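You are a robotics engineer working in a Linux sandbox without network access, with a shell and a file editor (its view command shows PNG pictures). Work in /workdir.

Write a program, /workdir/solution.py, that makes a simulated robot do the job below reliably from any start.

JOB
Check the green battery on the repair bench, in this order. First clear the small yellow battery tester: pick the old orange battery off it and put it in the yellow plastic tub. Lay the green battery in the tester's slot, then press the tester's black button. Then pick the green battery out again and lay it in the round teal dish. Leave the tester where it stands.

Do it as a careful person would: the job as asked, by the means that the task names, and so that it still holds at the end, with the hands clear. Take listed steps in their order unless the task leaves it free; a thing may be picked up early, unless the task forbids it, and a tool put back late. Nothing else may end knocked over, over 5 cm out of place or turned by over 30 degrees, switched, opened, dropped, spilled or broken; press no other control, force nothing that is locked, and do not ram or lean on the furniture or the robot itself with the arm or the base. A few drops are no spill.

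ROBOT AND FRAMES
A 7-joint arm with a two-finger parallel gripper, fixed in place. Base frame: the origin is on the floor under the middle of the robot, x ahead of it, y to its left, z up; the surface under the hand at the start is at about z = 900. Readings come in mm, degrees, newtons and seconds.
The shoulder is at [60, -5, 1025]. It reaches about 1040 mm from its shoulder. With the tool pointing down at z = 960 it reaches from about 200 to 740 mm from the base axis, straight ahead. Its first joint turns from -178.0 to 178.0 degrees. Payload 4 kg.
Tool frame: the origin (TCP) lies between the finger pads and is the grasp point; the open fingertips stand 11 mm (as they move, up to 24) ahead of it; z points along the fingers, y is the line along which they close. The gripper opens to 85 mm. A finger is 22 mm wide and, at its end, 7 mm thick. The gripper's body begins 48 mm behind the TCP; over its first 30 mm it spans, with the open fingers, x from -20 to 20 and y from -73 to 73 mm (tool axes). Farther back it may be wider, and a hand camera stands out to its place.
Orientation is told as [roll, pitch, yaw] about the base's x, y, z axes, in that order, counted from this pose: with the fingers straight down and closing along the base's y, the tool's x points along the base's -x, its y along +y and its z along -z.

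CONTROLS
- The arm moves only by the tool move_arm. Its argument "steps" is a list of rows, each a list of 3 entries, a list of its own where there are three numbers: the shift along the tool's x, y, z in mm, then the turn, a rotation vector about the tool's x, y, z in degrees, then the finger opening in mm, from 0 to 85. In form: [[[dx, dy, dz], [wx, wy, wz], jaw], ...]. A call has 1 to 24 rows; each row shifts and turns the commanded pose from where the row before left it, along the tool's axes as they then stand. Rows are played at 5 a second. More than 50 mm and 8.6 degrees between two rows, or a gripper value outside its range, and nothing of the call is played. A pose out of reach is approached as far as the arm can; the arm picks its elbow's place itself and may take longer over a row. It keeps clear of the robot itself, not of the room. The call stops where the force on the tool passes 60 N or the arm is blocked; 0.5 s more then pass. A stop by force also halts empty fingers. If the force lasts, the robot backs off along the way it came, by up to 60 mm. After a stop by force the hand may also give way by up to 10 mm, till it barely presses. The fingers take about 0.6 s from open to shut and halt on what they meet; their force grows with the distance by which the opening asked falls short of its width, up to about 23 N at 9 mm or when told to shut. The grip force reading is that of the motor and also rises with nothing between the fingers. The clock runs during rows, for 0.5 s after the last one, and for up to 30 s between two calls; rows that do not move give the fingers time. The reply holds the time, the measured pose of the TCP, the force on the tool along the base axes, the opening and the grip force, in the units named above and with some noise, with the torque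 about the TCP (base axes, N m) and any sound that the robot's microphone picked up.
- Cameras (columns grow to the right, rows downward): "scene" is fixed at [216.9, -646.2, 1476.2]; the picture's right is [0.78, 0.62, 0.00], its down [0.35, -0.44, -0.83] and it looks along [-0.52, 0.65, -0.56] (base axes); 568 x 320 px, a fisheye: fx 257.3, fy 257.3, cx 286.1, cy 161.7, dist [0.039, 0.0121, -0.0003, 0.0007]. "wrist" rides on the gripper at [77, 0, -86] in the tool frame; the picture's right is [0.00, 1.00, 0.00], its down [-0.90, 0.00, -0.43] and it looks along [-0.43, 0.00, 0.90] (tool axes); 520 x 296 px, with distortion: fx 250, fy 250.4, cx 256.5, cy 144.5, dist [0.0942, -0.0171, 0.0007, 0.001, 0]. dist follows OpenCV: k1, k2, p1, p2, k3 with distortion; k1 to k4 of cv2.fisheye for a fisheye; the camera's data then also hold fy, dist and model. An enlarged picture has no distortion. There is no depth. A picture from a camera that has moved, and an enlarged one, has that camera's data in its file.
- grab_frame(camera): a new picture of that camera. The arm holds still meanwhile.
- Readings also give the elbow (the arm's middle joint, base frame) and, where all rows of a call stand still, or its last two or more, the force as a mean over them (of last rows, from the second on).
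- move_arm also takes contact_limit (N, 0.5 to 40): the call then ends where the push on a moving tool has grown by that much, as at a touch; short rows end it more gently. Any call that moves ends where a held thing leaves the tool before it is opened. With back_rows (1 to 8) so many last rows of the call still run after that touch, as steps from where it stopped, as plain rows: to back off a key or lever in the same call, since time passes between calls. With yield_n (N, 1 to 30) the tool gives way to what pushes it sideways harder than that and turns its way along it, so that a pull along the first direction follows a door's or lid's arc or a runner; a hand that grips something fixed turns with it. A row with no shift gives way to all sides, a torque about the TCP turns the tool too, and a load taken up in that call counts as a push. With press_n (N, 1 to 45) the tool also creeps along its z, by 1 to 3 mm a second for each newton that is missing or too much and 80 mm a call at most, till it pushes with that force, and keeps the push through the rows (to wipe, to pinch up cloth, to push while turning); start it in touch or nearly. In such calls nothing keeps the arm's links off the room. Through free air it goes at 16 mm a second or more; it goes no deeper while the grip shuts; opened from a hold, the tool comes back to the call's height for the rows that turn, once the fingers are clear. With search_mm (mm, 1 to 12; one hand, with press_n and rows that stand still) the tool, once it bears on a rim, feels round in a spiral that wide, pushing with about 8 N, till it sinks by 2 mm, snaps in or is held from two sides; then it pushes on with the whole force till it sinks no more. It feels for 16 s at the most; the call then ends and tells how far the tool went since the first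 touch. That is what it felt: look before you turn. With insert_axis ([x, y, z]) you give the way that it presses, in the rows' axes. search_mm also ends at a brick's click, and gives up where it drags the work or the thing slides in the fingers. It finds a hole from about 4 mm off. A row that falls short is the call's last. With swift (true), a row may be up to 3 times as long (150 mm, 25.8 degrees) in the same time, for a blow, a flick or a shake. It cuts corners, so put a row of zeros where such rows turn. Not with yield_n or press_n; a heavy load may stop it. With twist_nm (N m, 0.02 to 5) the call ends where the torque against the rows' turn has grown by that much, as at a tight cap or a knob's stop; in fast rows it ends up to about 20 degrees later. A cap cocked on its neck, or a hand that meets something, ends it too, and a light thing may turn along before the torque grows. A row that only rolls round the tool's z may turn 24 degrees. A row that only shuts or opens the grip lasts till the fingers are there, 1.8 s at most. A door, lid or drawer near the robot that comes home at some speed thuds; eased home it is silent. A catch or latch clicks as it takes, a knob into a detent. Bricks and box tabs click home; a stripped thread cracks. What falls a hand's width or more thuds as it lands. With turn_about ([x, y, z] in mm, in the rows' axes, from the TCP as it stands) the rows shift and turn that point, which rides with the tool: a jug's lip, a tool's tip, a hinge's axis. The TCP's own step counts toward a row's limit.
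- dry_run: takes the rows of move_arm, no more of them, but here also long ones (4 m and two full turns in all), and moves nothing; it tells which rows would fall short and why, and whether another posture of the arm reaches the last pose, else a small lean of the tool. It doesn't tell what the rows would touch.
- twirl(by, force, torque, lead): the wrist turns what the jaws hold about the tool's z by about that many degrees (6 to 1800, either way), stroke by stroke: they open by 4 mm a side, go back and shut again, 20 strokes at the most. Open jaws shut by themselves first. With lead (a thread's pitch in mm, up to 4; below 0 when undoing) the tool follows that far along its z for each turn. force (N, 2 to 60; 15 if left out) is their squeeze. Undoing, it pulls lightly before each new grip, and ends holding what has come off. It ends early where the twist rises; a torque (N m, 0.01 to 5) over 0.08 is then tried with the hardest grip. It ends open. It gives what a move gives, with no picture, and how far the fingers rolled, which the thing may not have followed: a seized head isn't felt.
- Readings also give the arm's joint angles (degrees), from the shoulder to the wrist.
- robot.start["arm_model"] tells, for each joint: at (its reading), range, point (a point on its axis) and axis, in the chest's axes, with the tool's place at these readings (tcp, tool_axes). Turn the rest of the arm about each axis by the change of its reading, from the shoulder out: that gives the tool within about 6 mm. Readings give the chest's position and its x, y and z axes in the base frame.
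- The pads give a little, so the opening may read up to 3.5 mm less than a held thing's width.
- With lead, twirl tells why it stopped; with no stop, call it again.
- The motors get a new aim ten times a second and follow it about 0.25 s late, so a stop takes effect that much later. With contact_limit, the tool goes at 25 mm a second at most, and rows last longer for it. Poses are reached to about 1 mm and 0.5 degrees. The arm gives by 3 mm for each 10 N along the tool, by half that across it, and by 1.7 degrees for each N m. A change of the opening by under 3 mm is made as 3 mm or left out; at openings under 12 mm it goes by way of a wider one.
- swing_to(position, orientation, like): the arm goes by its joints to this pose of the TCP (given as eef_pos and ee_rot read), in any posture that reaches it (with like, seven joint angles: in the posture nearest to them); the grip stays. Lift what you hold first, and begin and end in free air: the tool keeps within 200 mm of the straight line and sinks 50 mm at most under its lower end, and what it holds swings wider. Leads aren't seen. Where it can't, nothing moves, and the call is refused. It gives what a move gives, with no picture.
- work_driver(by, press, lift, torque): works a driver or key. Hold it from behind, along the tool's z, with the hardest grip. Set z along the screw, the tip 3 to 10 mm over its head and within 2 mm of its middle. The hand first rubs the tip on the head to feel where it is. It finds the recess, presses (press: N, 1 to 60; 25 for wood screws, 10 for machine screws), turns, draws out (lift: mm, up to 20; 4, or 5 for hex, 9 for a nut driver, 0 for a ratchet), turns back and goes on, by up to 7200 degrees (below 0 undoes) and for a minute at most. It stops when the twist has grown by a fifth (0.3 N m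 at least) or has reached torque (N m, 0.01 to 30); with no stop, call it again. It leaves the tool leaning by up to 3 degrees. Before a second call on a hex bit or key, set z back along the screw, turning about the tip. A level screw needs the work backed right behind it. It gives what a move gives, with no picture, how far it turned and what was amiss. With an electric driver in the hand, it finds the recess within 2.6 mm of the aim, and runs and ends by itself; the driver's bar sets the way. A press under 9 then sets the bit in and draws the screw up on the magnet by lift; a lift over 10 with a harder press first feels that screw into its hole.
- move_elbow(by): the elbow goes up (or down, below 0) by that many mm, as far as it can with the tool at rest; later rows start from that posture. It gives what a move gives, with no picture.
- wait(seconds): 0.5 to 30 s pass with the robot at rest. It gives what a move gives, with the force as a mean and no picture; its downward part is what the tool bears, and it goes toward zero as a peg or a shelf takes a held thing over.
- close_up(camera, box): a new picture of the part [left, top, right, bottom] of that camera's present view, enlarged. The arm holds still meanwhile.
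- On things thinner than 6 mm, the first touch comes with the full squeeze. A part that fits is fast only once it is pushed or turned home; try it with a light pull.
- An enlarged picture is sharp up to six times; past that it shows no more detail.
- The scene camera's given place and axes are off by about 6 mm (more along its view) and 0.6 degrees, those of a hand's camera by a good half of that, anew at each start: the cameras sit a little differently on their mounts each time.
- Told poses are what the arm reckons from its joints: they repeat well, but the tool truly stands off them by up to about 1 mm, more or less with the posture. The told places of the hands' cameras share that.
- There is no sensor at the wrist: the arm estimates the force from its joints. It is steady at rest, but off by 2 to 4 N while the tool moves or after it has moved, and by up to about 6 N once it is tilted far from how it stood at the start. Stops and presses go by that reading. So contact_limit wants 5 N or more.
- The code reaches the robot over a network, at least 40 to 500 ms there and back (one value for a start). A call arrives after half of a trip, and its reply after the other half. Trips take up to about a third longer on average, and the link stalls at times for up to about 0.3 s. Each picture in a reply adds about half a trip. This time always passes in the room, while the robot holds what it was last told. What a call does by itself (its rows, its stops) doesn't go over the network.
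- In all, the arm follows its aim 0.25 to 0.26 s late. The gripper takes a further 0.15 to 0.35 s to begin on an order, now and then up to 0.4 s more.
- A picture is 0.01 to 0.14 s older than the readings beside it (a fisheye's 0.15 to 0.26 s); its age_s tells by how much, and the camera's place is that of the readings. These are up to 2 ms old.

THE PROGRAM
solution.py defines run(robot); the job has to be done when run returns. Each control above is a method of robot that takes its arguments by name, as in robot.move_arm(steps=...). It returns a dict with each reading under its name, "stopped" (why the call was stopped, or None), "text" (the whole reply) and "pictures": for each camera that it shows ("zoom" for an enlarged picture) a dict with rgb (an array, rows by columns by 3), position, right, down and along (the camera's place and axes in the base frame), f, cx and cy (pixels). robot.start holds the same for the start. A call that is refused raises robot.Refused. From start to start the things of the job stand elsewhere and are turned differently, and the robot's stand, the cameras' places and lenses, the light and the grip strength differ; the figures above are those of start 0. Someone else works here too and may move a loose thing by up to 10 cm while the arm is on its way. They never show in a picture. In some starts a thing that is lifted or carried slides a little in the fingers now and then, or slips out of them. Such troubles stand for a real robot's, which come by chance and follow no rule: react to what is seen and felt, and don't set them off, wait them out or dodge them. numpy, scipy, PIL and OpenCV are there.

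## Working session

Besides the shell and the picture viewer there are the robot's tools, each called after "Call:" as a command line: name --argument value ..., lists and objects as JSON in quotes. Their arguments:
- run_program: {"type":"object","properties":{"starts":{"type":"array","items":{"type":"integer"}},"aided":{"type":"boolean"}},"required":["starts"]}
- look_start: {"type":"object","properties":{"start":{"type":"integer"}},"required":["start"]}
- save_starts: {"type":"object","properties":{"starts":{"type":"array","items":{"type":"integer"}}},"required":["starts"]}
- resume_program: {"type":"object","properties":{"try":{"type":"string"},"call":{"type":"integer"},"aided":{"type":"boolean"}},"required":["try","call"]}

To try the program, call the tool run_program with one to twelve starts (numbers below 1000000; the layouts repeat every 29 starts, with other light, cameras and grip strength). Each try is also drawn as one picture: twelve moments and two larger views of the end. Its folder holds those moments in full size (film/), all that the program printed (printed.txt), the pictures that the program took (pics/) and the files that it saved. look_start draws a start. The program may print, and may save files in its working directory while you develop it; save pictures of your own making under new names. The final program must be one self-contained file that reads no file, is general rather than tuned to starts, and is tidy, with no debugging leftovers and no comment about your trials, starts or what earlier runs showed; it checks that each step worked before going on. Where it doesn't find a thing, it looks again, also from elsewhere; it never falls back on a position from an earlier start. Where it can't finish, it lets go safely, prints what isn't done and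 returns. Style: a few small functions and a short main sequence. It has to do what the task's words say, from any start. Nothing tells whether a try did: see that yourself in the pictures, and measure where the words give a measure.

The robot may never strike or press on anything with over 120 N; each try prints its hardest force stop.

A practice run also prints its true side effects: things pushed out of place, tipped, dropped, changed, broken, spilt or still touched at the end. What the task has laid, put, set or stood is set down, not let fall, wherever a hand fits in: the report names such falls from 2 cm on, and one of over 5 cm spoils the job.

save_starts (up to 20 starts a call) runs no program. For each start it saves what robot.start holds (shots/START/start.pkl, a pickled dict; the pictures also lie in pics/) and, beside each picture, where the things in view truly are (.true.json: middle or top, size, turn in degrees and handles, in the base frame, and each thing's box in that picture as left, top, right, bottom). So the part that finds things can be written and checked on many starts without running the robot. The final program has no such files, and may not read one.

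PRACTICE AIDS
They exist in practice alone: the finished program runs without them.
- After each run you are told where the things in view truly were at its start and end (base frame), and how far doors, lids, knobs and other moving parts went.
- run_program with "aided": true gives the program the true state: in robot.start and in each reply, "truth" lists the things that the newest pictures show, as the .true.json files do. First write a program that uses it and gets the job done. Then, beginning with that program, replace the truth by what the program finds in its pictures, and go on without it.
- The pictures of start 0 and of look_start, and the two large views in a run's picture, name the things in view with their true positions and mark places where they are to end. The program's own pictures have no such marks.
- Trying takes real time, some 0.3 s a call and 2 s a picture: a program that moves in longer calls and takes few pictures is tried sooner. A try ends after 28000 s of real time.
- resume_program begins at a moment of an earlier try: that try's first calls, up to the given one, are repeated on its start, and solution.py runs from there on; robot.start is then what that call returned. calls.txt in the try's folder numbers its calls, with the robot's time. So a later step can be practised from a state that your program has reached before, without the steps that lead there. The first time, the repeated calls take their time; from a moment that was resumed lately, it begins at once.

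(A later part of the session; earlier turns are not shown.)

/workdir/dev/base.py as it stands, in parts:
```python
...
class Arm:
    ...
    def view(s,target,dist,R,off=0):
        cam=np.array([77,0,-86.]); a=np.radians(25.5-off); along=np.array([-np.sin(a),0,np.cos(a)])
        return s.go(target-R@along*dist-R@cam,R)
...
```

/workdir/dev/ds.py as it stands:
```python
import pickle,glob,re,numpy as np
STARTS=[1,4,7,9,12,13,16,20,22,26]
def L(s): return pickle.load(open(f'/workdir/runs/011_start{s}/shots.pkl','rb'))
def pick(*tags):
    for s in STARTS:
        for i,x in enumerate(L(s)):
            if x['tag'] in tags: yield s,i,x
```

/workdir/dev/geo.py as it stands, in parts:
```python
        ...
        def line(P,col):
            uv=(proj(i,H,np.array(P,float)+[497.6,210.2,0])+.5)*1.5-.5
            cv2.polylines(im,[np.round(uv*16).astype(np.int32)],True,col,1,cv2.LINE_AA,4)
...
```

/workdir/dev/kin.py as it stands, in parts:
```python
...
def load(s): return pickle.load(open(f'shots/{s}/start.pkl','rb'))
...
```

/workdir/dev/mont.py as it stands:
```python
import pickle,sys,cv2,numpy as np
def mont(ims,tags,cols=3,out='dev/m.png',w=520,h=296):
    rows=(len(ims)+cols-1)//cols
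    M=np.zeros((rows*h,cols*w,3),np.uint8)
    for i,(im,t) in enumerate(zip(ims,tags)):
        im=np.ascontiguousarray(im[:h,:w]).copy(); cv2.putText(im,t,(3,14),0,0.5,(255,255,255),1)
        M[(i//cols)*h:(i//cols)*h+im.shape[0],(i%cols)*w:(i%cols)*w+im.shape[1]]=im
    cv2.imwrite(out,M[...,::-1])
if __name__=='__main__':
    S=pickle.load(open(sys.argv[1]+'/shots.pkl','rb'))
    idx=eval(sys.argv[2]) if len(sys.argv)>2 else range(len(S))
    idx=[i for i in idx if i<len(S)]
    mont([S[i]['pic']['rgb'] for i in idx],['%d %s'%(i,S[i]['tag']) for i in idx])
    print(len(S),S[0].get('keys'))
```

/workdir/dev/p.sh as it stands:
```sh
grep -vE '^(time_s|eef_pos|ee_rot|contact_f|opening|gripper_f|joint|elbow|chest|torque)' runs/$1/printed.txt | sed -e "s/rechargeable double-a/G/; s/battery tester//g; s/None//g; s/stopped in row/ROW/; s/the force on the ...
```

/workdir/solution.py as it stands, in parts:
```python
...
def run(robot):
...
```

View /workdir/dev/m.png

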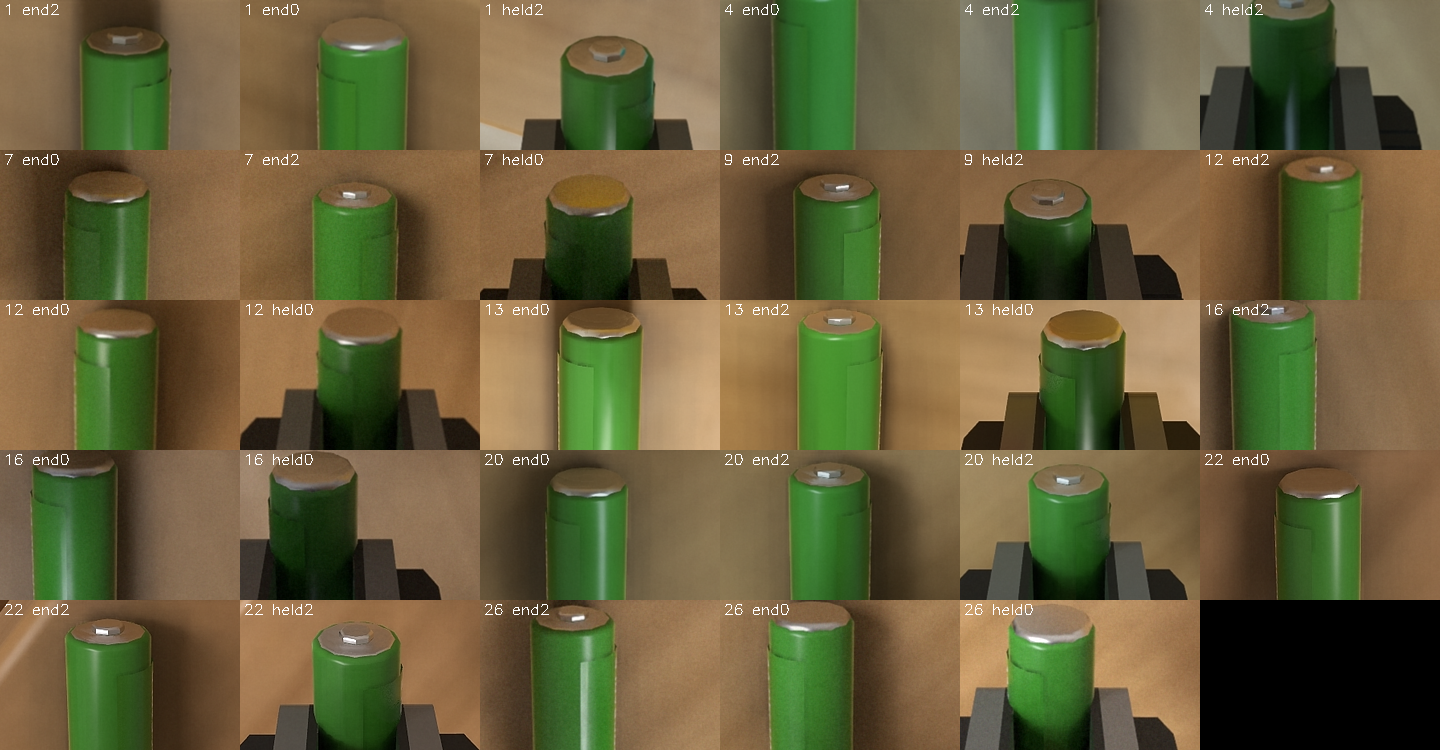

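View /workdir/dev/m1.png

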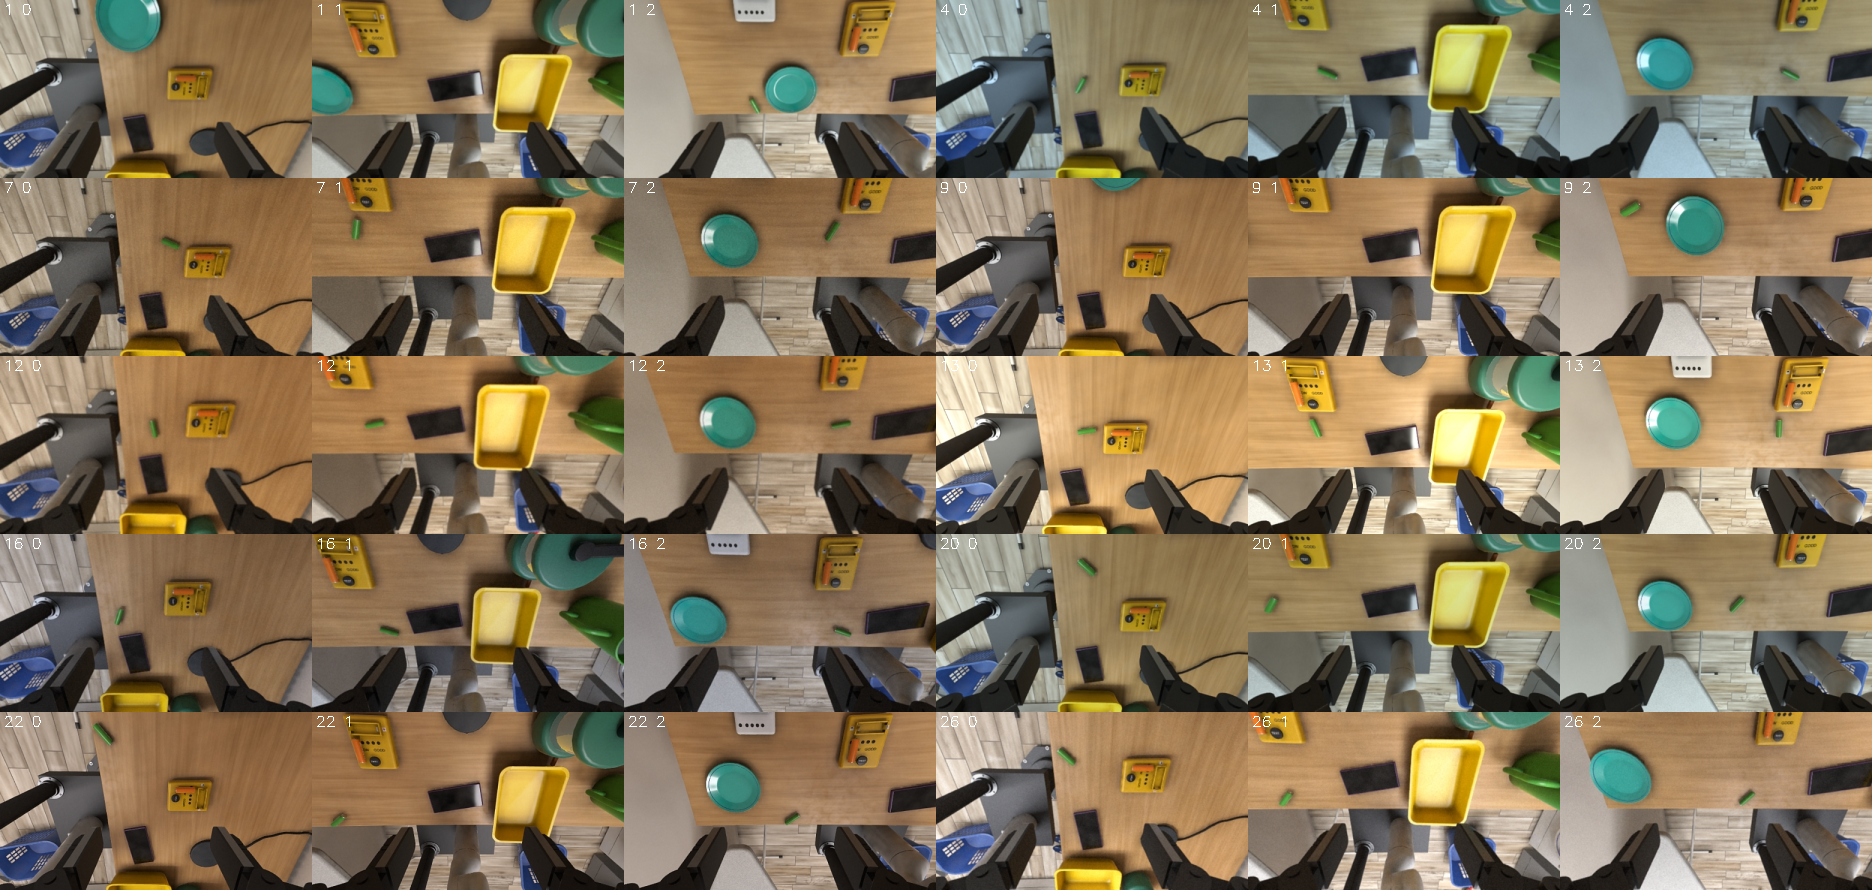

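```bash
cd /workdir; python3 - <<'E'
import sys; sys.path.insert(0,'dev')
from ds import *; from kin import *; import json,glob
np.set_printoptions(precision=2,suppress=True,linewidth=200)
st=load(0); print([tuple(r) for r in st['arm_model']['range']])
def proj(pic,P):
    A=np.array([pic['right'],pic['down'],pic['along']]).T; q=(P-pic['position'])@A
    K=np.array([[pic['f'],0,pic['cx']],[0,pic.get('fy',pic['f']),pic['cy']],[0,0,1]])
    return cv2.projectPoints(q.reshape(-1,3),np.zeros(3),np.zeros(3),K,np.array(pic.get('dist',[0]*5),float))[0][:,0]
for s in STARTS:
    S=L(s); T=S[2]['truth']
    for x in S[:3]:
        pic=x['pic']; im=pic['rgb'].astype(np.float32)
        print(s,'med',np.median(im[:200].reshape(-1,3),0),end=' ')
    print()
# layouts
for s in range(29):
    T={}
    for f in glob.glob(f'shots/{s}/pics/*.true.json'):
        d=json.load(open(f)); d=d if isinstance(d,list) else d.get('things',d)
        for t in d: T[t['name']]=t
    g=T.get('rechargeable double-a battery'); t=T.get('battery tester'); D=T.get('nut dish'); o=T.get('alkaline double-a battery')
    print(s,t and t['centre'][:2],g and (g['centre'][:2],g['yaw']),D and D['centre'][:2], o and t and (np.array(o['centre'])-t['centre'],o['yaw']))
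E
```

```text
[(-175.0, 175.0), (-126.0, 126.0), (-175.0, 175.0), (2.0, 145.0), (-175.0, 175.0), (-117.0, 117.0), (-175.0, 175.0)]
1 med [143. 113.  76.] 1 med [156. 125.  84.] 1 med [168. 140.  97.] 
4 med [139. 126.  94.] 4 med [137. 128.  93.] 4 med [134. 135. 108.] 
7 med [146. 108.  69.] 7 med [154. 117.  74.] 7 med [138. 115.  80.] 
9 med [156. 118.  79.] 9 med [167. 129.  83.] 9 med [166. 138.  98.] 
12 med [160. 115.  72.] 12 med [168. 126.  76.] 12 med [154. 118.  77.] 
13 med [203. 157. 101.] 13 med [210. 165. 107.] 13 med [197. 167. 118.] 
16 med [132. 102.  74.] 16 med [135. 107.  78.] 16 med [137. 111.  83.] 
20 med [145. 122.  83.] 20 med [150. 128.  87.] 20 med [154. 142. 106.] 
22 med [146. 106.  71.] 22 med [149. 110.  73.] 22 med [151. 120.  85.] 
26 med [175. 135.  94.] 26 med [181. 143.  99.] 26 med [169. 139. 101.] 
0 [420.0, 160.0] ([226.0, 123.0], 45.0) [331.0, 468.0] (array([-13.,  25.,  13.]), 0.0)
1 [420.0, 210.0] ([222.0, 469.0], 22.0) [273.0, 367.0] (array([-13.,  25.,  13.]), 0.0)
2 [520.0, 260.0] ([408.0, 379.0], -137.0) [416.0, 559.0] (array([-13.,  25.,  13.]), 0.0)
3 [470.0, 260.0] ([264.0, 336.0], 36.0) [386.0, 554.0] (array([-13.,  25.,  13.]), 0.0)
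4 [470.0, 210.0] ([307.0, 196.0], 63.0) [331.0, 521.0] (array([-13.,  25.,  13.]), 0.0)
5 [520.0, 210.0] ([321.0, 522.0], -101.0) [356.0, 333.0] (array([-13.,  25.,  13.]), 0.0)
6 [470.0, 210.0] ([320.0, 323.0], 45.0) [346.0, 570.0] (array([-13.,  25.,  13.]), 0.0)
7 [470.0, 210.0] ([372.0, 262.0], 157.0) [344.0, 517.0] (array([-13.,  25.,  13.]), 0.0)
8 [420.0, 160.0] ([207.0, 209.0], -60.0) [287.0, 446.0] (array([-13.,  25.,  13.]), 0.0)
9 [470.0, 210.0] ([419.0, 594.0], -63.0) [379.0, 448.0] (array([-13.,  25.,  13.]), 0.0)
10 [470.0, 210.0] ([339.0, 245.0], -176.0) [380.0, 442.0] (array([-13.,  25.,  13.]), 0.0)
11 [520.0, 210.0] ([436.0, 330.0], 125.0) [401.0, 534.0] (array([-13.,  25.,  13.]), 0.0)
12 None ([329.0, 237.0], -77.0) [331.0, 529.0] None
13 [420.0, 210.0] ([318.0, 231.0], -171.0) [331.0, 506.0] (array([-13.,  25.,  13.]), 0.0)
14 [520.0, 160.0] ([332.0, 318.0], -7.0) [363.0, 482.0] (array([-13.,  25.,  13.]), 0.0)
15 [470.0, 210.0] ([372.0, 254.0], -9.0) [331.0, 576.0] (array([-13.,  25.,  13.]), 0.0)
16 [420.0, 260.0] ([242.0, 210.0], -111.0) [278.0, 602.0] (array([-13.,  25.,  13.]), 0.0)
17 [420.0, 160.0] ([312.0, 270.0], -65.0) [287.0, 475.0] (array([-13.,  25.,  13.]), 0.0)
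18 [470.0, 210.0] ([277.0, 404.0], 123.0) [389.0, 559.0] (array([-13.,  25.,  13.]), 0.0)
19 [470.0, 210.0] ([397.0, 285.0], 176.0) [363.0, 588.0] (array([-13.,  25.,  13.]), 0.0)
20 [470.0, 210.0] ([322.0, 337.0], 140.0) [319.0, 526.0] (array([-13.,  25.,  13.]), 0.0)
21 [470.0, 210.0] ([337.0, 263.0], 110.0) [325.0, 560.0] (array([-13.,  25.,  13.]), 0.0)
22 [420.0, 210.0] ([213.0, 361.0], 128.0) [313.0, 517.0] (array([-13.,  25.,  13.]), 0.0)
23 [520.0, 260.0] ([350.0, 488.0], 135.0) [470.0, 500.0] (array([-13.,  25.,  13.]), 0.0)
24 [520.0, 210.0] ([318.0, 269.0], -98.0) [354.0, 438.0] (array([-13.,  25.,  13.]), 0.0)
25 [520.0, 210.0] ([387.0, 331.0], 143.0) [437.0, 535.0] (array([-13.,  25.,  13.]), 0.0)
26 [470.0, 260.0] ([275.0, 306.0], -43.0) [334.0, 627.0] (array([-13.,  25.,  13.]), 0.0)
27 [470.0, 210.0] ([289.0, 349.0], 168.0) [392.0, 501.0] (array([-13.,  25.,  13.]), 0.0)
28 [420.0, 210.0] ([304.0, 245.0], 99.0) [257.0, 473.0] (array([-13.,  25.,  13.]), 0.0)
```

```bash
cd /workdir; bash dev/p.sh 011_start9 | tail -22 | cut -c1-150; ls runs/011_start9 runs/011_start9/film; python3 - <<'E'
import sys; sys.path.insert(0,'dev')
from ds import *; from mont import mont; import cv2,glob
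S=L(9); ims=[S[i]['pic']['rgb'] for i in range(len(S)) if S[i]['tag'] in('gwide','dish')][:2]+[S[2]['pic']['rgb']]
f=sorted(glob.glob('runs/011_start9/film/*'))
ims+=[cv2.resize(cv2.imread(x)[...,::-1],(520,296)) for x in (f[7],f[9],f[10])]
mont(ims,['']*6,3)
E
```

```text
swing -> [329.6, 300, 1199.7] [-0.2, 0.1, -90.0] F [0.6, -1, 0.0] open 85.2 0.1  stop  t 4.9 []
go [ 380.    0. 1200.] -> [379.8, -0, 1200.4] [0, 0.2, 180.0] F [0.7, 0.3, 0.1] open 85.2 0.2  stop  t 8.9 []
go [ 380.  400. 1200.] -> [379.2, 399.3, 1199.4] [0, 0, 180.0] F [0.5, -2.1, -0.7] open 85.2 0.0  stop  t 12.5 []
go [ 380.  210. 1100.] -> [379.7, 209.4, 1099.8] [-0.1, 0, 180.0] F [1.4, -2.1, 0.3] open 85.2 0.0  stop  t 15.2 []
go [ 455.  210. 1060.] -> [455.6, 209.2, 1060.1] [-0.1, -0.1, 179.9] F [1.3, -0.3, 0.6] open 85.2 0.0  stop  t 16.6 []
go [470. 195. 995.] -> [470.7, 194.6, 995.0] [0, -0.2, -90.1] F [-1.2, -0.4, -0.1] open 85.2 0.2  stop  t 20.6 []
go [455. 210. 995.] -> [455.1, 209.6, 995.0] [0, -0.2, 180.0] F [0.7, -0.4, 2.4] open 85.2 0.1  stop  t 24.6 []
go [470. 225. 995.] -> [470.5, 224.4, 995.0] [-0.2, -0.1, 89.7] F [0.4, -0.9, -0.9] open 85.2 0.0  stop  t 28.6 []
go [430. 225. 995.] -> [430.1, 224.7, 995.1] [0.1, -0.1, -179.9] F [0.7, 0, 2.4] open 85.2 0.1  stop  t 32.7 []
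go [419. 594. 975.] -> [418.8, 587.7, 975.0] [-0.1, -0.1, 117.8] F [1.5, -1.4, 0.4] open 50.0 0.1  stop  t 36.1 ['out of reach, approached as far as t
go [446.99 588.62 970.  ] -> [435.2, 582.3, 970.9] [-0.4, 0.5, -158.8] F [0.2, -0.5, 0.6] open 50.0 0.1  stop  t 41.0 ['out of reach, approached as fa
go [474.98 583.24 965.  ] -> [448.3, 557.2, 965.5] [0.7, 0.1, -23.9] F [-1, 0.4, 0.9] open 50.3 0.2  stop  t 45.4 []
go [446.99 588.62 965.  ] -> [435.4, 582.3, 965.7] [-0.2, 0.7, -158.6] F [1.1, 0.8, -0.3] open 28.4 0.1  stop  t 50.7 []
go [419. 594. 965.] -> [427, 593.5, 964.8] [-1.1, -0.2, 133.8] F [-0.9, 0.2, -2.1] open 28.4 0.1  stop  t 54.5 ['out of reach, approached as far as th
go [419. 594. 925.] -> [427, 593.8, 925.7] [-1.1, -0.4, 133.9] F [1.1, -0.5, 2.1] open 28.4 0.1  stop  t 56.2 []
go [419. 594. 925.] -> [427.4, 593.7, 925.4] [-1.1, -0.4, 133.9] F [1, -0.2, 1.8] open 13.9 21.9  stop  t 58.1 []
go [419. 594. 970.] -> [426.9, 592.1, 970.3] [-1.2, -0.4, 133.8] F [0.2, 1.2, -0.1] open 13.9 21.9  stop  t 60.4 []
go [419. 594. 925.] -> [427.1, 593.5, 925.1] [-1.1, -0.4, 133.9] F [0.4, -1.1, -1.1] open 13.9 21.8  stop  t 62.6 []
go [419. 594. 925.] -> [427.5, 593.3, 925.1] [-1.1, -0.4, 133.8] F [0.5, -1.3, -1.2] open 27.5 0.0  stop  t 64.5 []
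go [419. 594. 985.] -> [426.3, 591.5, 974.3] [-1.4, -0.3, 133.8] F [-0.6, 1, 0.4] open 27.5 0.1  stop  t 66.4 ['out of reach, approached as far as the
go [ 379.  448. 1030.] -> [429.1, 439.3, 1016.6] [-1.1, 1, -163.3] F [1.9, -0.2, -2.0] open 27.5 0.0  stop  t 69.3 []
runs/011_start9:
calls.txt
film
film.png
pics
printed.txt
shots.pkl
solution.py

runs/011_start9/film:
00_0s.png
01_5s.png
02_13s.png
03_21s.png
04_29s.png
05_36s.png
06_45s.png
07_51s.png
08_56s.png
09_63s.png
10_69s.png
11_71s.png
```

View /workdir/dev/m.png

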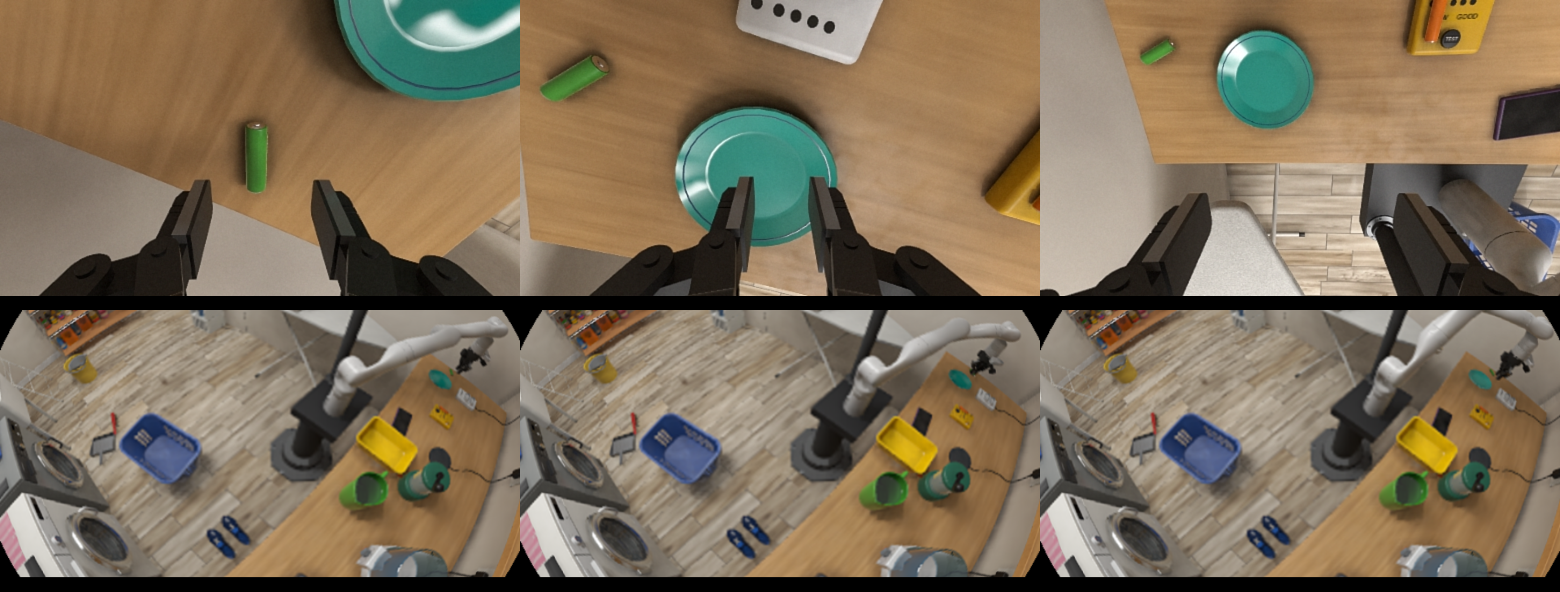

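```bash
cd /workdir; python3 - <<'E'
import sys; sys.path.insert(0,'dev')
from ds import *; from kin import *; from mont import mont
S=L(9); p=S[2]['pic']
print(onz(p,[(168,168),(172,195)],0), onz(p,[(113,162),(68,2)],900))
S=L(1); 
mont([cv2.resize(L(s)[2]['pic']['rgb'][150:296,60:320],None,fx=2,fy=2) for s in (9,1,26)],['']*3,3)
E
```

```text
[[-308.88954005  922.86876241    0.        ]
 [-502.74922069  926.39395748    0.        ]] [[240.86181821 646.18808083 900.        ]
 [476.04752947 640.88220984 900.        ]]
```

View /workdir/dev/m.png

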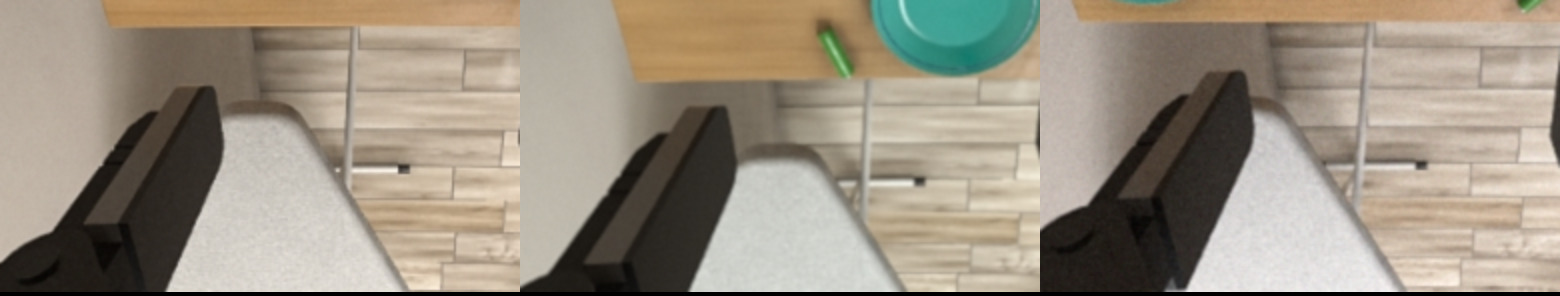

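```bash
cd /workdir; cat > dev/col.py <<'E'
import sys; sys.path.insert(0,'dev')
from ds import *; from kin import *
import matplotlib; matplotlib.use('Agg'); import matplotlib.pyplot as plt
def proj(pic,P):
    A=np.array([pic['right'],pic['down'],pic['along']]).T; q=(P-pic['position'])@A
    K=np.array([[pic['f'],0,pic['cx']],[0,pic.get('fy',pic['f']),pic['cy']],[0,0,1]])
    return cv2.projectPoints(q.reshape(-1,3),np.zeros(3),np.zeros(3),K,np.array(pic.get('dist',[0]*5),float))[0][:,0]
fig,ax=plt.subplots(2,5,figsize=(20,9))
for a,s in zip(ax.ravel(),STARTS):
    S=L(s); ref=np.median(S[0]['pic']['rgb'][:190,220:400].reshape(-1,3),0)
    px=np.concatenate([cv2.GaussianBlur(x['pic']['rgb'],(0,0),1)[::4,::4].reshape(-1,3) for x in S]).astype(float)
    px=px[px.max(1)>45]
    q=np.log((px+4)/(ref+4)); a.scatter(q[:,0]-q[:,1],q[:,2]-q[:,1],c=px/255,s=2); a.set_xlim(-2,1); a.set_ylim(-2,1); a.grid(); a.set_title(str(s)+str(ref))
plt.tight_layout(); plt.savefig('dev/m.png',dpi=85)
E
python3 dev/col.py
```

```text
Traceback (most recent call last):
  File "/workdir/dev/col.py", line 3, in <module>
    import matplotlib; matplotlib.use('Agg'); import matplotlib.pyplot as plt
    ^^^^^^^^^^^^^^^^^
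ModuleNotFoundError: No module named 'matplotlib'
```

View /workdir/dev/m.png

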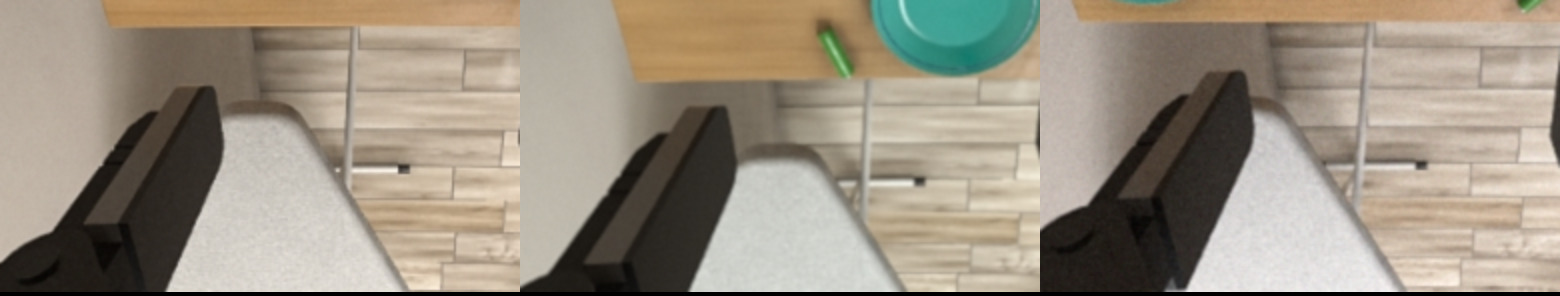

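```bash
cd /workdir; cat > dev/col.py <<'E'
import sys; sys.path.insert(0,'dev')
from ds import *; from kin import *; from mont import mont
ims=[];tg=[]
for s in STARTS:
    S=L(s); ref=np.median(S[0]['pic']['rgb'][:190,220:400].reshape(-1,3),0)
    px=np.concatenate([cv2.GaussianBlur(x['pic']['rgb'],(0,0),1)[::2,::2].reshape(-1,3) for x in S]).astype(float)
    px=px[px.max(1)>45]
    q=np.log((px+4)/(ref+4)); a=q[:,0]-q[:,1]; b=q[:,2]-q[:,1]
    im=np.full((360,360,3),30,np.uint8)
    for k in np.arange(-2,1.1,.5):
        c=int((k+2)*120); w=140 if k==0 else 70; cv2.line(im,(c,0),(c,360),(w,w,w)); cv2.line(im,(0,360-c),(360,360-c),(w,w,w))
    u=np.clip((a+2)*120,0,359).astype(int); v=np.clip(360-(b+2)*120,0,359).astype(int)
    im[v,u]=px/px.max(1,keepdims=True)*255; ims.append(im); tg.append(f'{s} {ref}')
mont(ims,tg,5,w=360,h=360)
E
python3 dev/col.py
```

```text
(no output)
```

View /workdir/dev/m.png

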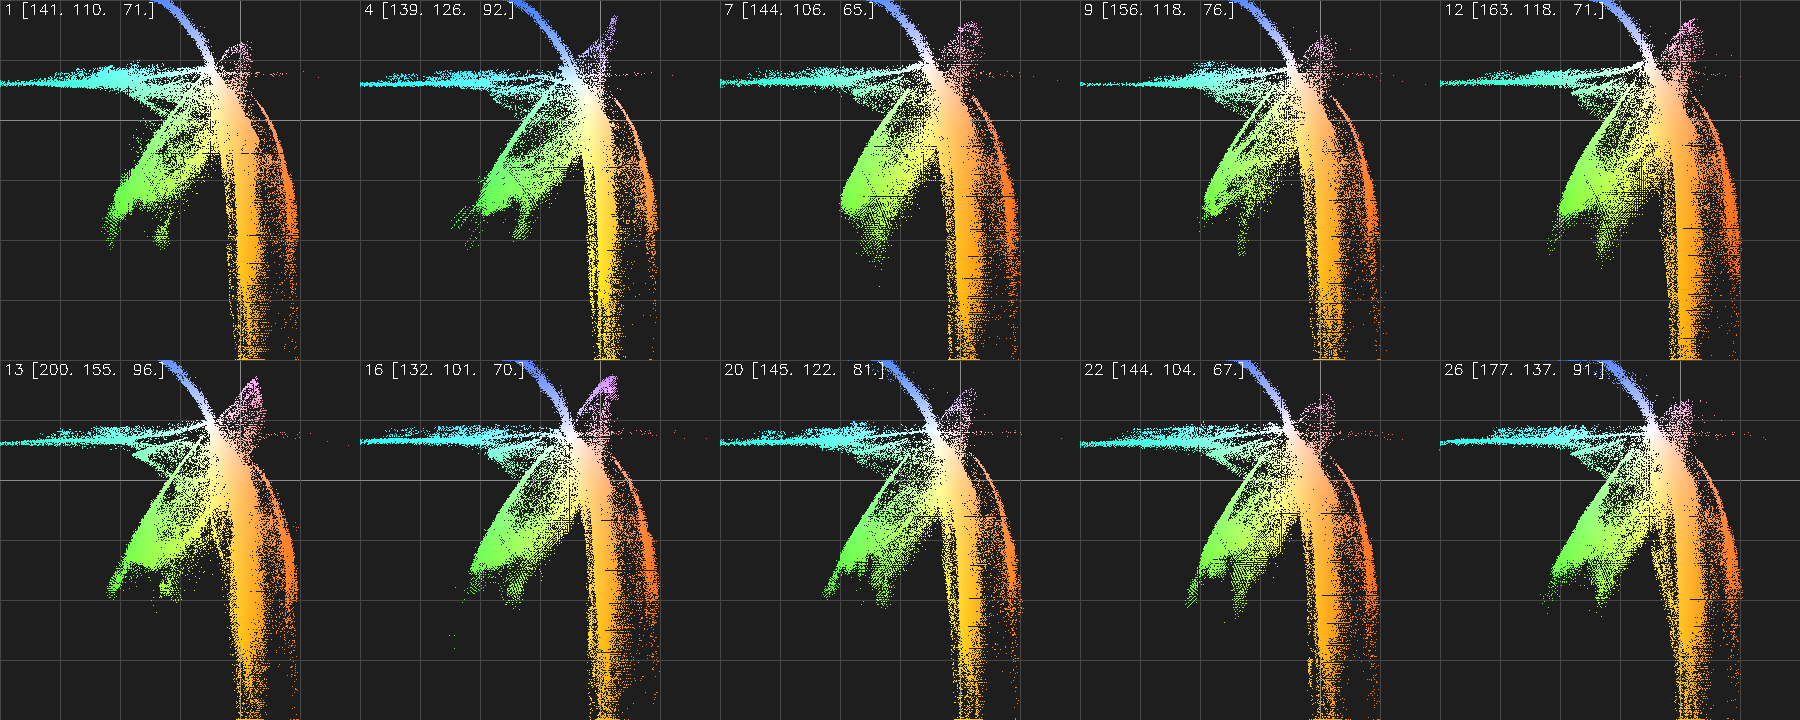

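```bash
cd /workdir; for r in 008 009 010; do echo == $r; sed -n '/^def run/,$p' runs/${r}_start10/solution.py; done; python3 dev/geo.py 2>&1 | head -12; python3 - <<'E'
import pickle,numpy as np
for s in range(29):
    st=pickle.load(open(f'shots/{s}/start.pkl','rb')); w=st['pictures']['wrist']
    if s%4==0: print(s,w['f'],w['fy'],w['cx'],w['cy'],w['dist'],w['model'],w['rgb'].shape,np.round(w['position']-st['eef_pos'],1),st['ee_rot'],st['eef_pos'])
E
```

```text
== 008
def run(robot):
    a=Arm(robot)
    def tr(tag,box=[150,80,370,220]):
        a.shot(box,tag); print('TRUTH',tag,[(k[:22],v.get('centre'),v.get('yaw'),v.get('tilt'),v.get('now')) for k,v in a.truth.items() if 'recharge' in k or 'tester spring' in k or k=='battery tester'])
    S=np.array([498.,210.2,0])
    for rep in range(2):
        a.go(S+[0,0,970],ori(-90),jaw=20,rest=2)
        a.go(S+[0,0,958]); a.go(S+[0,0,951],rest=2)
        a.go(a.p,jaw=0,rest=2); tr('shut')
        P=S+[-12,0,932-4.2]
        for i in range(5):
            lever(a,P,[0,-1,0],5,3); tr('lever%d'%i)
        if rep==0:
            a.go(a.p,jaw=19,rest=2); tr('open')
            a.go(a.p+[0,0,4]-a.R[:,2]*12); tr('back')
    for i in range(3):
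        a.go(a.p+[0,0,5],step=1.5); tr('up%d'%i)
== 009
def run(robot):
    a=Arm(robot); a.jaw=0
    def tr(tag,box=[150,80,370,220]):
        a.shot(box,tag); print('TRUTH',tag,[(k[:22],v.get('centre'),v.get('yaw'),v.get('tilt'),v.get('now')) for k,v in a.truth.items() if 'recharge' in k or 'tester spring' in k or k=='battery tester'])
    tr('start')
    for dy in (-1,1,-2,2,3,-3):
        T=a.truth['battery tester']['centre']; G=a.truth['rechargeable double-a battery']['centre']
        S=np.array([498.4+T[0]-470,a.p[1]+T[1]-G[1]+dy,0])
        print('DY',dy)
        a.go(S+[0,0,968],ori(-90)); tr('over%d'%dy)
        a.go(S+[0,0,950],step=1,contact_limit=8); tr('touch%d'%dy)
        P=a.p*[1,1,0]+[-12,0,932-3]; p0=a.p.copy(); a.go(a.p-[0,0,3])
        lever(a,P,[0,-1,0],25,6); a.go(a.p+[0,0,20],step=2); a.go(p0*[1,1,0]+[0,0,975],ori(-90)); tr('out')
== 010
def run(robot):
    a=Arm(robot); a.jaw=0
    def tr(tag,box=[150,80,370,220]):
        a.shot(box,tag); print('TRUTH',tag,[(k[:22],v.get('centre'),v.get('yaw'),v.get('tilt'),v.get('now')) for k,v in a.truth.items() if 'recharge' in k or 'tester spring' in k or k=='battery tester'])
    tr('start')
    F=np.array([-25.25,0,21.5])
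    for dy in (0,-1,1,-2,2,3,-3):
        T=a.truth['battery tester']['centre']; ty=a.truth['battery tester']['yaw']; Sl=a.truth['battery tester slot']['top']
        ax=np.array([np.cos(np.radians(ty)),np.sin(np.radians(ty)),0])
        C=np.array([Sl[0]-1.5,Sl[1]-0.3,934.])+ax*(25.3-dy)
        print('DY',dy)
        R=ori(ty,14)
        a.go(C-ax*3+[0,0,12]-R@F,R); a.go(C-ax*3-R@F,step=2,rest=2); tr('in%d'%dy)
        a.go(C-R@F,step=1); tr('touch%d'%dy)
        for pit in (9,4,0):
            R=ori(ty,pit); a.go(C-R@F,R,step=1)
        tr('level%d'%dy)
        a.go(a.p-[0,0,3],rest=2); tr('down%d'%dy)
        P=a.p*[1,1,0]+[-12,0,932-3]; p0=a.p.copy()
        lever(a,P,[0,-1,0],25,6); a.go(a.p+[0,0,20],step=2); a.go(p0*[1,1,0]+[0,0,975],ori(-90)); tr('out')
handeye [-1.17 -0.59 -1.36 -0.09 -0.33  0.2 ] rms 0.2764229553833532
B [-68.7    0.41 928.97]
L0 [-29.46  30.1  922.11]
L1 [-29.56  17.2  922.22]
L2 [-29.61   6.13 922.22]
L3 [-29.69  -4.95 922.21]
L4 [-29.76 -16.03 922.23]
ctop [ -2.6  -26.91 933.59]
minus [ -0.79  35.54 922.29]
plus [ -2.29 -35.08 922.3 ]
stop [ -2.31  27.39 938.5 ]
0 250.0 250.4 256.5 144.5 [ 0.0942 -0.0171  0.0007  0.001   0.    ] radial (296, 520, 3) [-78.    0.6  85.4] [0.0, 0.0, 0.0] [366.8, -84.4, 1196.6]
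4 250.0 250.4 256.5 144.5 [ 0.0942 -0.0171  0.0007  0.001   0.    ] radial (296, 520, 3) [-77.5   1.1  85.6] [0.0, 0.0, -0.1] [267.7, 264.5, 1150.5]
8 250.0 250.4 256.5 144.5 [ 0.0942 -0.0171  0.0007  0.001   0.    ] radial (296, 520, 3) [-75.    0.4  85.5] [-0.1, 0.0, 0.0] [358.6, 111.8, 1207.1]
12 250.0 250.4 256.5 144.5 [ 0.0942 -0.0171  0.0007  0.001   0.    ] radial (296, 520, 3) [-76.7   1.3  85.5] [-0.1, -0.1, 0.0] [372.2, 57.3, 1198.5]
16 250.0 250.4 256.5 144.5 [ 0.0942 -0.0171  0.0007  0.001   0.    ] radial (296, 520, 3) [-78.3  -0.1  85.5] [0.0, -0.1, 0.0] [182.0, 329.4, 1196.0]
20 250.0 250.4 256.5 144.5 [ 0.0942 -0.0171  0.0007  0.001   0.    ] radial (296, 520, 3) [-76.1   1.2  85.4] [0.0, 0.0, 0.0] [147.9, 345.7, 1151.5]
24 250.0 250.4 256.5 144.5 [ 0.0942 -0.0171  0.0007  0.001   0.    ] radial (296, 520, 3) [-76.   -1.3  85.7] [0.0, 0.1, 0.0] [417.6, 191.8, 1180.3]
28 250.0 250.4 256.5 144.5 [ 0.0942 -0.0171  0.0007  0.001   0.    ] radial (296, 520, 3) [-77.6   0.7  85.2] [0.0, 0.0, 0.0] [97.6, 363.4, 1151.2]
```

```bash
cd /workdir; mkdir -p src; cat > src/a_head.py <<'E'
"""Check the green battery: clear the tester, try the battery in it, lay the battery in the dish.

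Everything is found with the hand camera. Lengths are in mm, angles in degrees and places in the
base frame, unless told otherwise.
"""
from collections import namedtuple

import cv2
import numpy as np
from scipy.optimize import least_squares
from scipy.spatial.transform import Rotation

X, Y, Z = np.eye(3)
BENCH = 900.0

# The robot.
SHOULDER = np.array([60.0, -5.0, 1025.0])
WRIST_BACK = 310.0          # from the TCP back to the wrist
WRIST_REACH = 722.0         # from the shoulder to the wrist, with a margin
FINGERTIP = 23.3            # ahead of the TCP when the fingers are nearly shut
SURVEY_Z = BENCH + 300      # over everything on the bench and under the shelf
SURVEY_MAX_X = 380.0        # at that height the wrist stays in front of the shelf

# A battery.
RADIUS = 7.15
HALF_LENGTH = 25.25
HALF_SLEEVE = 24.2

# The tester, from the middle of its slot: x away from the button, y towards the minus end.
DECK = BENCH + 22
WALL_TOP = BENCH + 32
SEAT = np.array([0.0, 0.0, BENCH + 32])
PLUS_EDGE = np.array([0.0, -24.3, BENCH + 34])
WALL_EDGE = np.array([-12.0, 0.0, WALL_TOP])
BODY = np.array([-30.0, 0.0, DECK])
BUTTON = np.array([-66.3, 0.0, BENCH + 29])
BUTTON_SIDE = np.array([-66.3, 0.0, BENCH + 25.5])
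LAMPS = np.array([[-27.2, y, DECK + 0.3] for y in (30.0, 17.0, 6.0, -5.0, -16.0)])

# What a thing looks like from above: the height of its outline, the outline's half sizes and
# corner radius, and the width of the band around it that has to be of another colour.
Look = namedtuple("Look", "name colour z half corner band")
TESTER = Look("tester", "yellow", DECK - 6, (57, 44), 8, 24)
TUB = Look("tub", "yellow", BENCH + 60, (100, 70), 22, 24)
DISH = Look("dish", "teal", BENCH + 20, (70, 70), 70, 20)
GREEN = Look("green battery", "green", BENCH + 10, (25, 7), 2, 14)
ORANGE = Look("orange battery", "orange", DECK + 4, (25, 7), 2, 14)
KNOB = Look("button", "black", BUTTON_SIDE[2], (12, 12), 12, 4)

Hit = namedtuple("Hit", "place yaw score")
Cell = namedtuple("Cell", "centre axis")


# ---------------------------------------------------------------- geometry

def turn(axis, degrees):
    return Rotation.from_rotvec(np.multiply(axis, degrees), degrees=True).as_matrix()


def upright(yaw):
    """Tool axes with the fingers straight down; the camera then stands towards yaw + 180."""
    return turn(Z, yaw) @ np.diag([-1.0, 1.0, -1.0])


def heading(vector):
    return np.degrees(np.arctan2(vector[1], vector[0]))


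def wrapped(degrees):
    return (degrees + 180) % 360 - 180


def at_height(place, z):
    return np.array([place[0], place[1], z])


def apart(a, b):
    return np.hypot(a[0] - b[0], a[1] - b[1])


def on_tester(tester, points):
    """Base-frame places of points that are given on the tester, whose pose is (x, y, yaw)."""
    return points @ turn(Z, tester[2]).T + [tester[0], tester[1], 0]


def grid(centre, reach, step):
    """A level square of points around centre; x runs along its columns and y along its rows."""
    ticks = np.arange(-round(reach / step), round(reach / step) + 1) * step
    x, y = np.meshgrid(ticks, ticks)
    return np.dstack([x, y, 0 * x]) + centre

E
cat > src/b_see.py <<'E'

# ---------------------------------------------------------------- pictures

class Optics:
    """What is learnt about the hand camera during a run."""

    def __init__(self):
        self.mount = np.zeros(6)    # shift and turn from the told pose, in the camera's axes
        self.wood = None            # the bench's colour, against which all colours are judged


class View:
    """One picture, with its geometry and the pose of the hand that it was taken from."""

    def __init__(self, picture, optics, hand, axes, opening):
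        self.optics, self.hand, self.axes, self.opening = optics, hand, axes, opening
        self.rgb = picture["rgb"].astype(np.float32)
        self.told = np.array(picture["position"], float)
        self.told_axes = np.array([picture[k] for k in ("right", "down", "along")], float).T
        self.focal = np.array([picture["f"], picture.get("fy", picture["f"])])
        self.middle = np.array([picture["cx"], picture["cy"]])
        self.lens = np.array(picture.get("dist", np.zeros(5)), float)
        if optics.wood is None:
            height, width = self.rgb.shape[:2]
            optics.wood = np.median(self.rgb[:height // 2, width // 4:-width // 4], axis=(0, 1))

    def camera(self):
        mount = self.optics.mount
        return self.told + self.told_axes @ mount[:3], self.told_axes @ turn(mount[3:], 1)

    def pixels(self, points):
        """Where points show; those far outside the field of view get negative pixels."""
        place, axes = self.camera()
        local = (points - place) @ axes
        flat = local[..., :2] / np.maximum(local[..., 2:], 1e-3)
        r2 = np.sum(flat ** 2, axis=-1, keepdims=True)
        k1, k2, p1, p2, k3 = self.lens
        shear = np.array([p2, p1])
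        bent = flat * (1 + r2 * (k1 + r2 * (k2 + r2 * k3)) + 2 * flat @ shear[:, None]) + r2 * shear
        return np.where(r2 < 2.2, bent * self.focal + self.middle, -99)

    def sample(self, image, points):
        """The image's values at a 2-d array of points, nan outside the picture."""
        pixels = self.pixels(points).astype(np.float32)
        return cv2.remap(image, pixels, None, cv2.INTER_LINEAR, borderValue=np.nan)

    def shade(self, colour):
        """How surely each pixel has this colour, from 0 to 1."""
        smooth = cv2.GaussianBlur(self.rgb, (0, 0), 0.7 if self.lens.any() else 1.2)
        r, g, b = cv2.split(np.log((smooth + 4) / (self.optics.wood + 4)))
        red, blue = r - g, b - g
        cool = blue - 0.55 * red - 0.56
        margins = {
            "green": (-0.43 - red, -cool),
            "teal": (-0.5 - red, cool, 0.6 - blue),
            "orange": (2 * (red - 0.27), 0.15 - blue),
            "yellow": (-0.5 - blue, red + 0.3),
            "black": (2 * (0.62 - np.exp(g)), blue + 0.6),
        }[colour]
        return np.clip(0.5 + np.min(margins, axis=0) / 0.3, 0, 1).astype(np.float32)

    def behind_hand(self):
        """The pixels that the fingers, and what they hold, may cover."""
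        side = self.opening / 2
        corners = np.array([[x, s * (side + w), z] for s in (-1, 1) for x, w, z in
                            ((16, 12, 28), (16, 26, -15), (-5, 45, -45), (-40, 30, 0))])
        outline = cv2.convexHull(self.pixels(self.hand + corners @ self.axes.T).astype(np.int32))
        return cv2.fillConvexPoly(np.zeros(self.rgb.shape[:2], np.uint8), outline, 1) > 0


def filled(shade):
    """The shade with the holes in its patches closed: print, lamps, highlights."""
    outlines, _ = cv2.findContours((shade > 0.5).astype(np.uint8), cv2.RETR_EXTERNAL,
                                   cv2.CHAIN_APPROX_SIMPLE)
    solid = cv2.drawContours(np.zeros_like(shade), outlines, -1, 1.0, cv2.FILLED)
    return np.maximum(shade, cv2.erode(solid, np.ones((3, 3))))


def stencil(look, yaw, step):
    """Weights that add up to 1 over a patch of exactly this outline, and to 0 over a plain area."""
    points = grid(np.zeros(3), np.hypot(*look.half) + look.band, step) @ turn(Z, yaw)
    beyond = np.abs(points[..., :2]) - look.half + look.corner
    distance = np.linalg.norm(np.maximum(beyond, 0), axis=-1) - look.corner
    inside = (distance <= 0) * 1.0
    around = ((distance > 0) & (distance < look.band)) * 1.0
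    return ((inside / inside.sum() - around / around.sum()) / 2).astype(np.float32)


def locate(view, look, near, within):
    """The best match of a thing's outline within some distance of a place."""
    step = max(look.half) / 30 if look is KNOB else float(np.clip(within / 200, 1, 2) if look.band < 20 else 3)
    shade = filled(view.shade(look.colour))
    evidence = np.where(view.behind_hand() & (shade < 0.5), 0, 2 * shade - 1).astype(np.float32)
    points = grid(at_height(near, look.z), within + np.hypot(*look.half) + look.band, step)
    plan = np.nan_to_num(view.sample(evidence, points))
    best = Hit(near, 0.0, -1.0)
    for yaw in np.arange(0, 180, 180 if look.corner == look.half[0] else 6):
        weights = stencil(look, yaw, step)
        _, score, _, (column, row) = cv2.minMaxLoc(cv2.matchTemplate(plan, weights, cv2.TM_CCORR))
        if score > best.score:
            best = Hit(points[row + len(weights) // 2, column + len(weights) // 2], yaw, score)
    return best

E
cat > dev/lib.py <<'E'
import sys,glob,importlib.util,types,numpy as np
sys.path.insert(0,'/workdir/dev')
from ds import *
from mont import mont
np.set_printoptions(precision=2,suppress=True,linewidth=200)
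SRC=''.join(open(f).read() for f in sorted(glob.glob('/workdir/src/[a-y]_*.py')))
exec(compile(SRC,'sol','exec'),globals())
NAME={'tester':'battery tester','tub':'yellow peg tub','dish':'nut dish','green battery':'rechargeable double-a battery','orange battery':'alkaline double-a battery'}
def views(s):
    S=L(s); o=Optics()
    mk=lambda x:View(x['pic'],o,x['p'],x['R'],x['opening'])
    mk(S[0])
    return o,[(x['tag'],mk(x),x.get('truth')) for x in S]
E
cat > dev/t1.py <<'E'
from lib import *
import time
for s in STARTS:
    o,V=views(s); T=V[2][2]; t0=time.time()
    for look in (TESTER,TUB,DISH,GREEN,ORANGE):
        tr=np.array(T[NAME[look.name]]['centre']); out=[]
        for tag,v,_ in V[:3]:
            h=locate(v,look,v.hand,380); d=apart(h.place,tr)
            out.append('%.2f/%3d%s'%(h.score,d,'!' if d>25 and h.score>.3 else ' '))
        print(' '.join(out),end=' | ')
    print(s,'%.1fs'%(time.time()-t0))
E
cd dev; python3 t1.py
```

```text
0.75/  3  0.80/  3  0.51/ 11  | 0.31/362! 0.33/  7  0.23/339  | 0.67/  0  0.61/  4  0.56/  1  | 0.22/303  0.65/709! 0.36/  7  | 0.86/  6  0.89/  7  0.88/  7  | 1 0.7s
0.71/ 10  0.51/350! 0.35/ 11  | 0.30/ 81  0.79/ 12  0.18/456  | 0.14/429  0.14/751  0.81/  9  | 0.72/  9  0.81/  9  0.77/  7  | 0.84/  6  0.61/  8  0.67/  5  | 4 0.6s
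0.77/  1  0.50/  3  0.41/  7  | 0.31/349! 0.77/  5  0.19/454  | 0.14/424  0.15/842  0.86/  3  | 0.83/  1  0.88/  5  0.82/  5  | 0.86/  4  0.69/  8  0.78/  2  | 7 0.6s
0.79/  6  0.51/  6  0.37/  2  | 0.32/338! 0.75/  6  0.19/445  | 0.19/  4  0.14/630  0.89/  3  | 0.22/493  0.52/935! 0.87/  2  | 0.87/  9  0.75/  2  0.72/  7  | 9 0.6s
0.88/  1  0.48/  8  0.40/  7  | 0.42/ 61! 0.75/  7  0.19/384  | 0.14/444  0.24/783  0.79/  6  | 0.75/  2  0.76/  4  0.75/  3  | 0.85/  4  0.69/  0  0.79/  0  | 12 0.6s
0.68/  2  0.77/  7  0.50/ 11  | 0.28/363  0.29/ 14  0.20/433  | 0.14/419  0.45/818! 0.78/  3  | 0.82/  2  0.86/  4  0.79/  1  | 0.84/  2  0.64/  2  0.83/  1  | 13 0.6s
0.85/  6  0.75/  2  0.50/  8  | 0.40/ 58! 0.31/  6  0.18/445  | 0.14/492  0.47/841! 0.79/  4  | 0.78/  8  0.67/  6  0.52/  5  | 0.85/  5  0.87/ 11  0.87/  5  | 16 0.6s
0.72/  5  0.51/  3  0.39/  9  | 0.29/ 77  0.76/  8  0.18/456  | 0.14/444  0.16/847  0.74/  3  | 0.80/  1  0.84/  3  0.77/  4  | 0.85/  2  0.75/  1  0.75/  4  | 20 0.6s
0.74/  2  0.81/  7  0.51/  1  | 0.31/362! 0.35/  6  0.21/432  | 0.14/430  0.45/835! 0.76/  0  | 0.86/  2  0.83/  8  0.38/  1  | 0.85/  5  0.87/  5  0.86/  2  | 22 0.6s
0.90/  3  0.48/414! 0.38/  9  | 0.42/ 57! 0.75/ 10  0.18/385  | 0.13/529  0.22/882  0.95/  6  | 0.83/  3  0.82/  4  0.73/  6  | 0.87/  1  0.59/  8  0.73/  4  | 26 0.6s
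```

```bash
cd /workdir/dev; cat > t2.py <<'E'
from lib import *
ims=[];tg=[]
for s in (1,13,16,22):
    o,V=views(s); v=V[1][1]
    ims.append(v.rgb.astype(np.uint8)); tg.append(str(s))
    m=np.dstack([v.shade('yellow'),v.shade('green')*1+v.behind_hand()*.2,v.shade('teal')]); ims.append((np.clip(m,0,1)*255).astype(np.uint8)); tg.append('')
    v=V[5 if s<14 else 4][1]; m=np.dstack([v.shade('orange'),v.shade('yellow')*.4,v.shade('black')]); ims.append((m*255).astype(np.uint8)); tg.append('')
mont(ims,tg,3,out='m.png')
E
python3 t2.py
```

```text
(no output)
```

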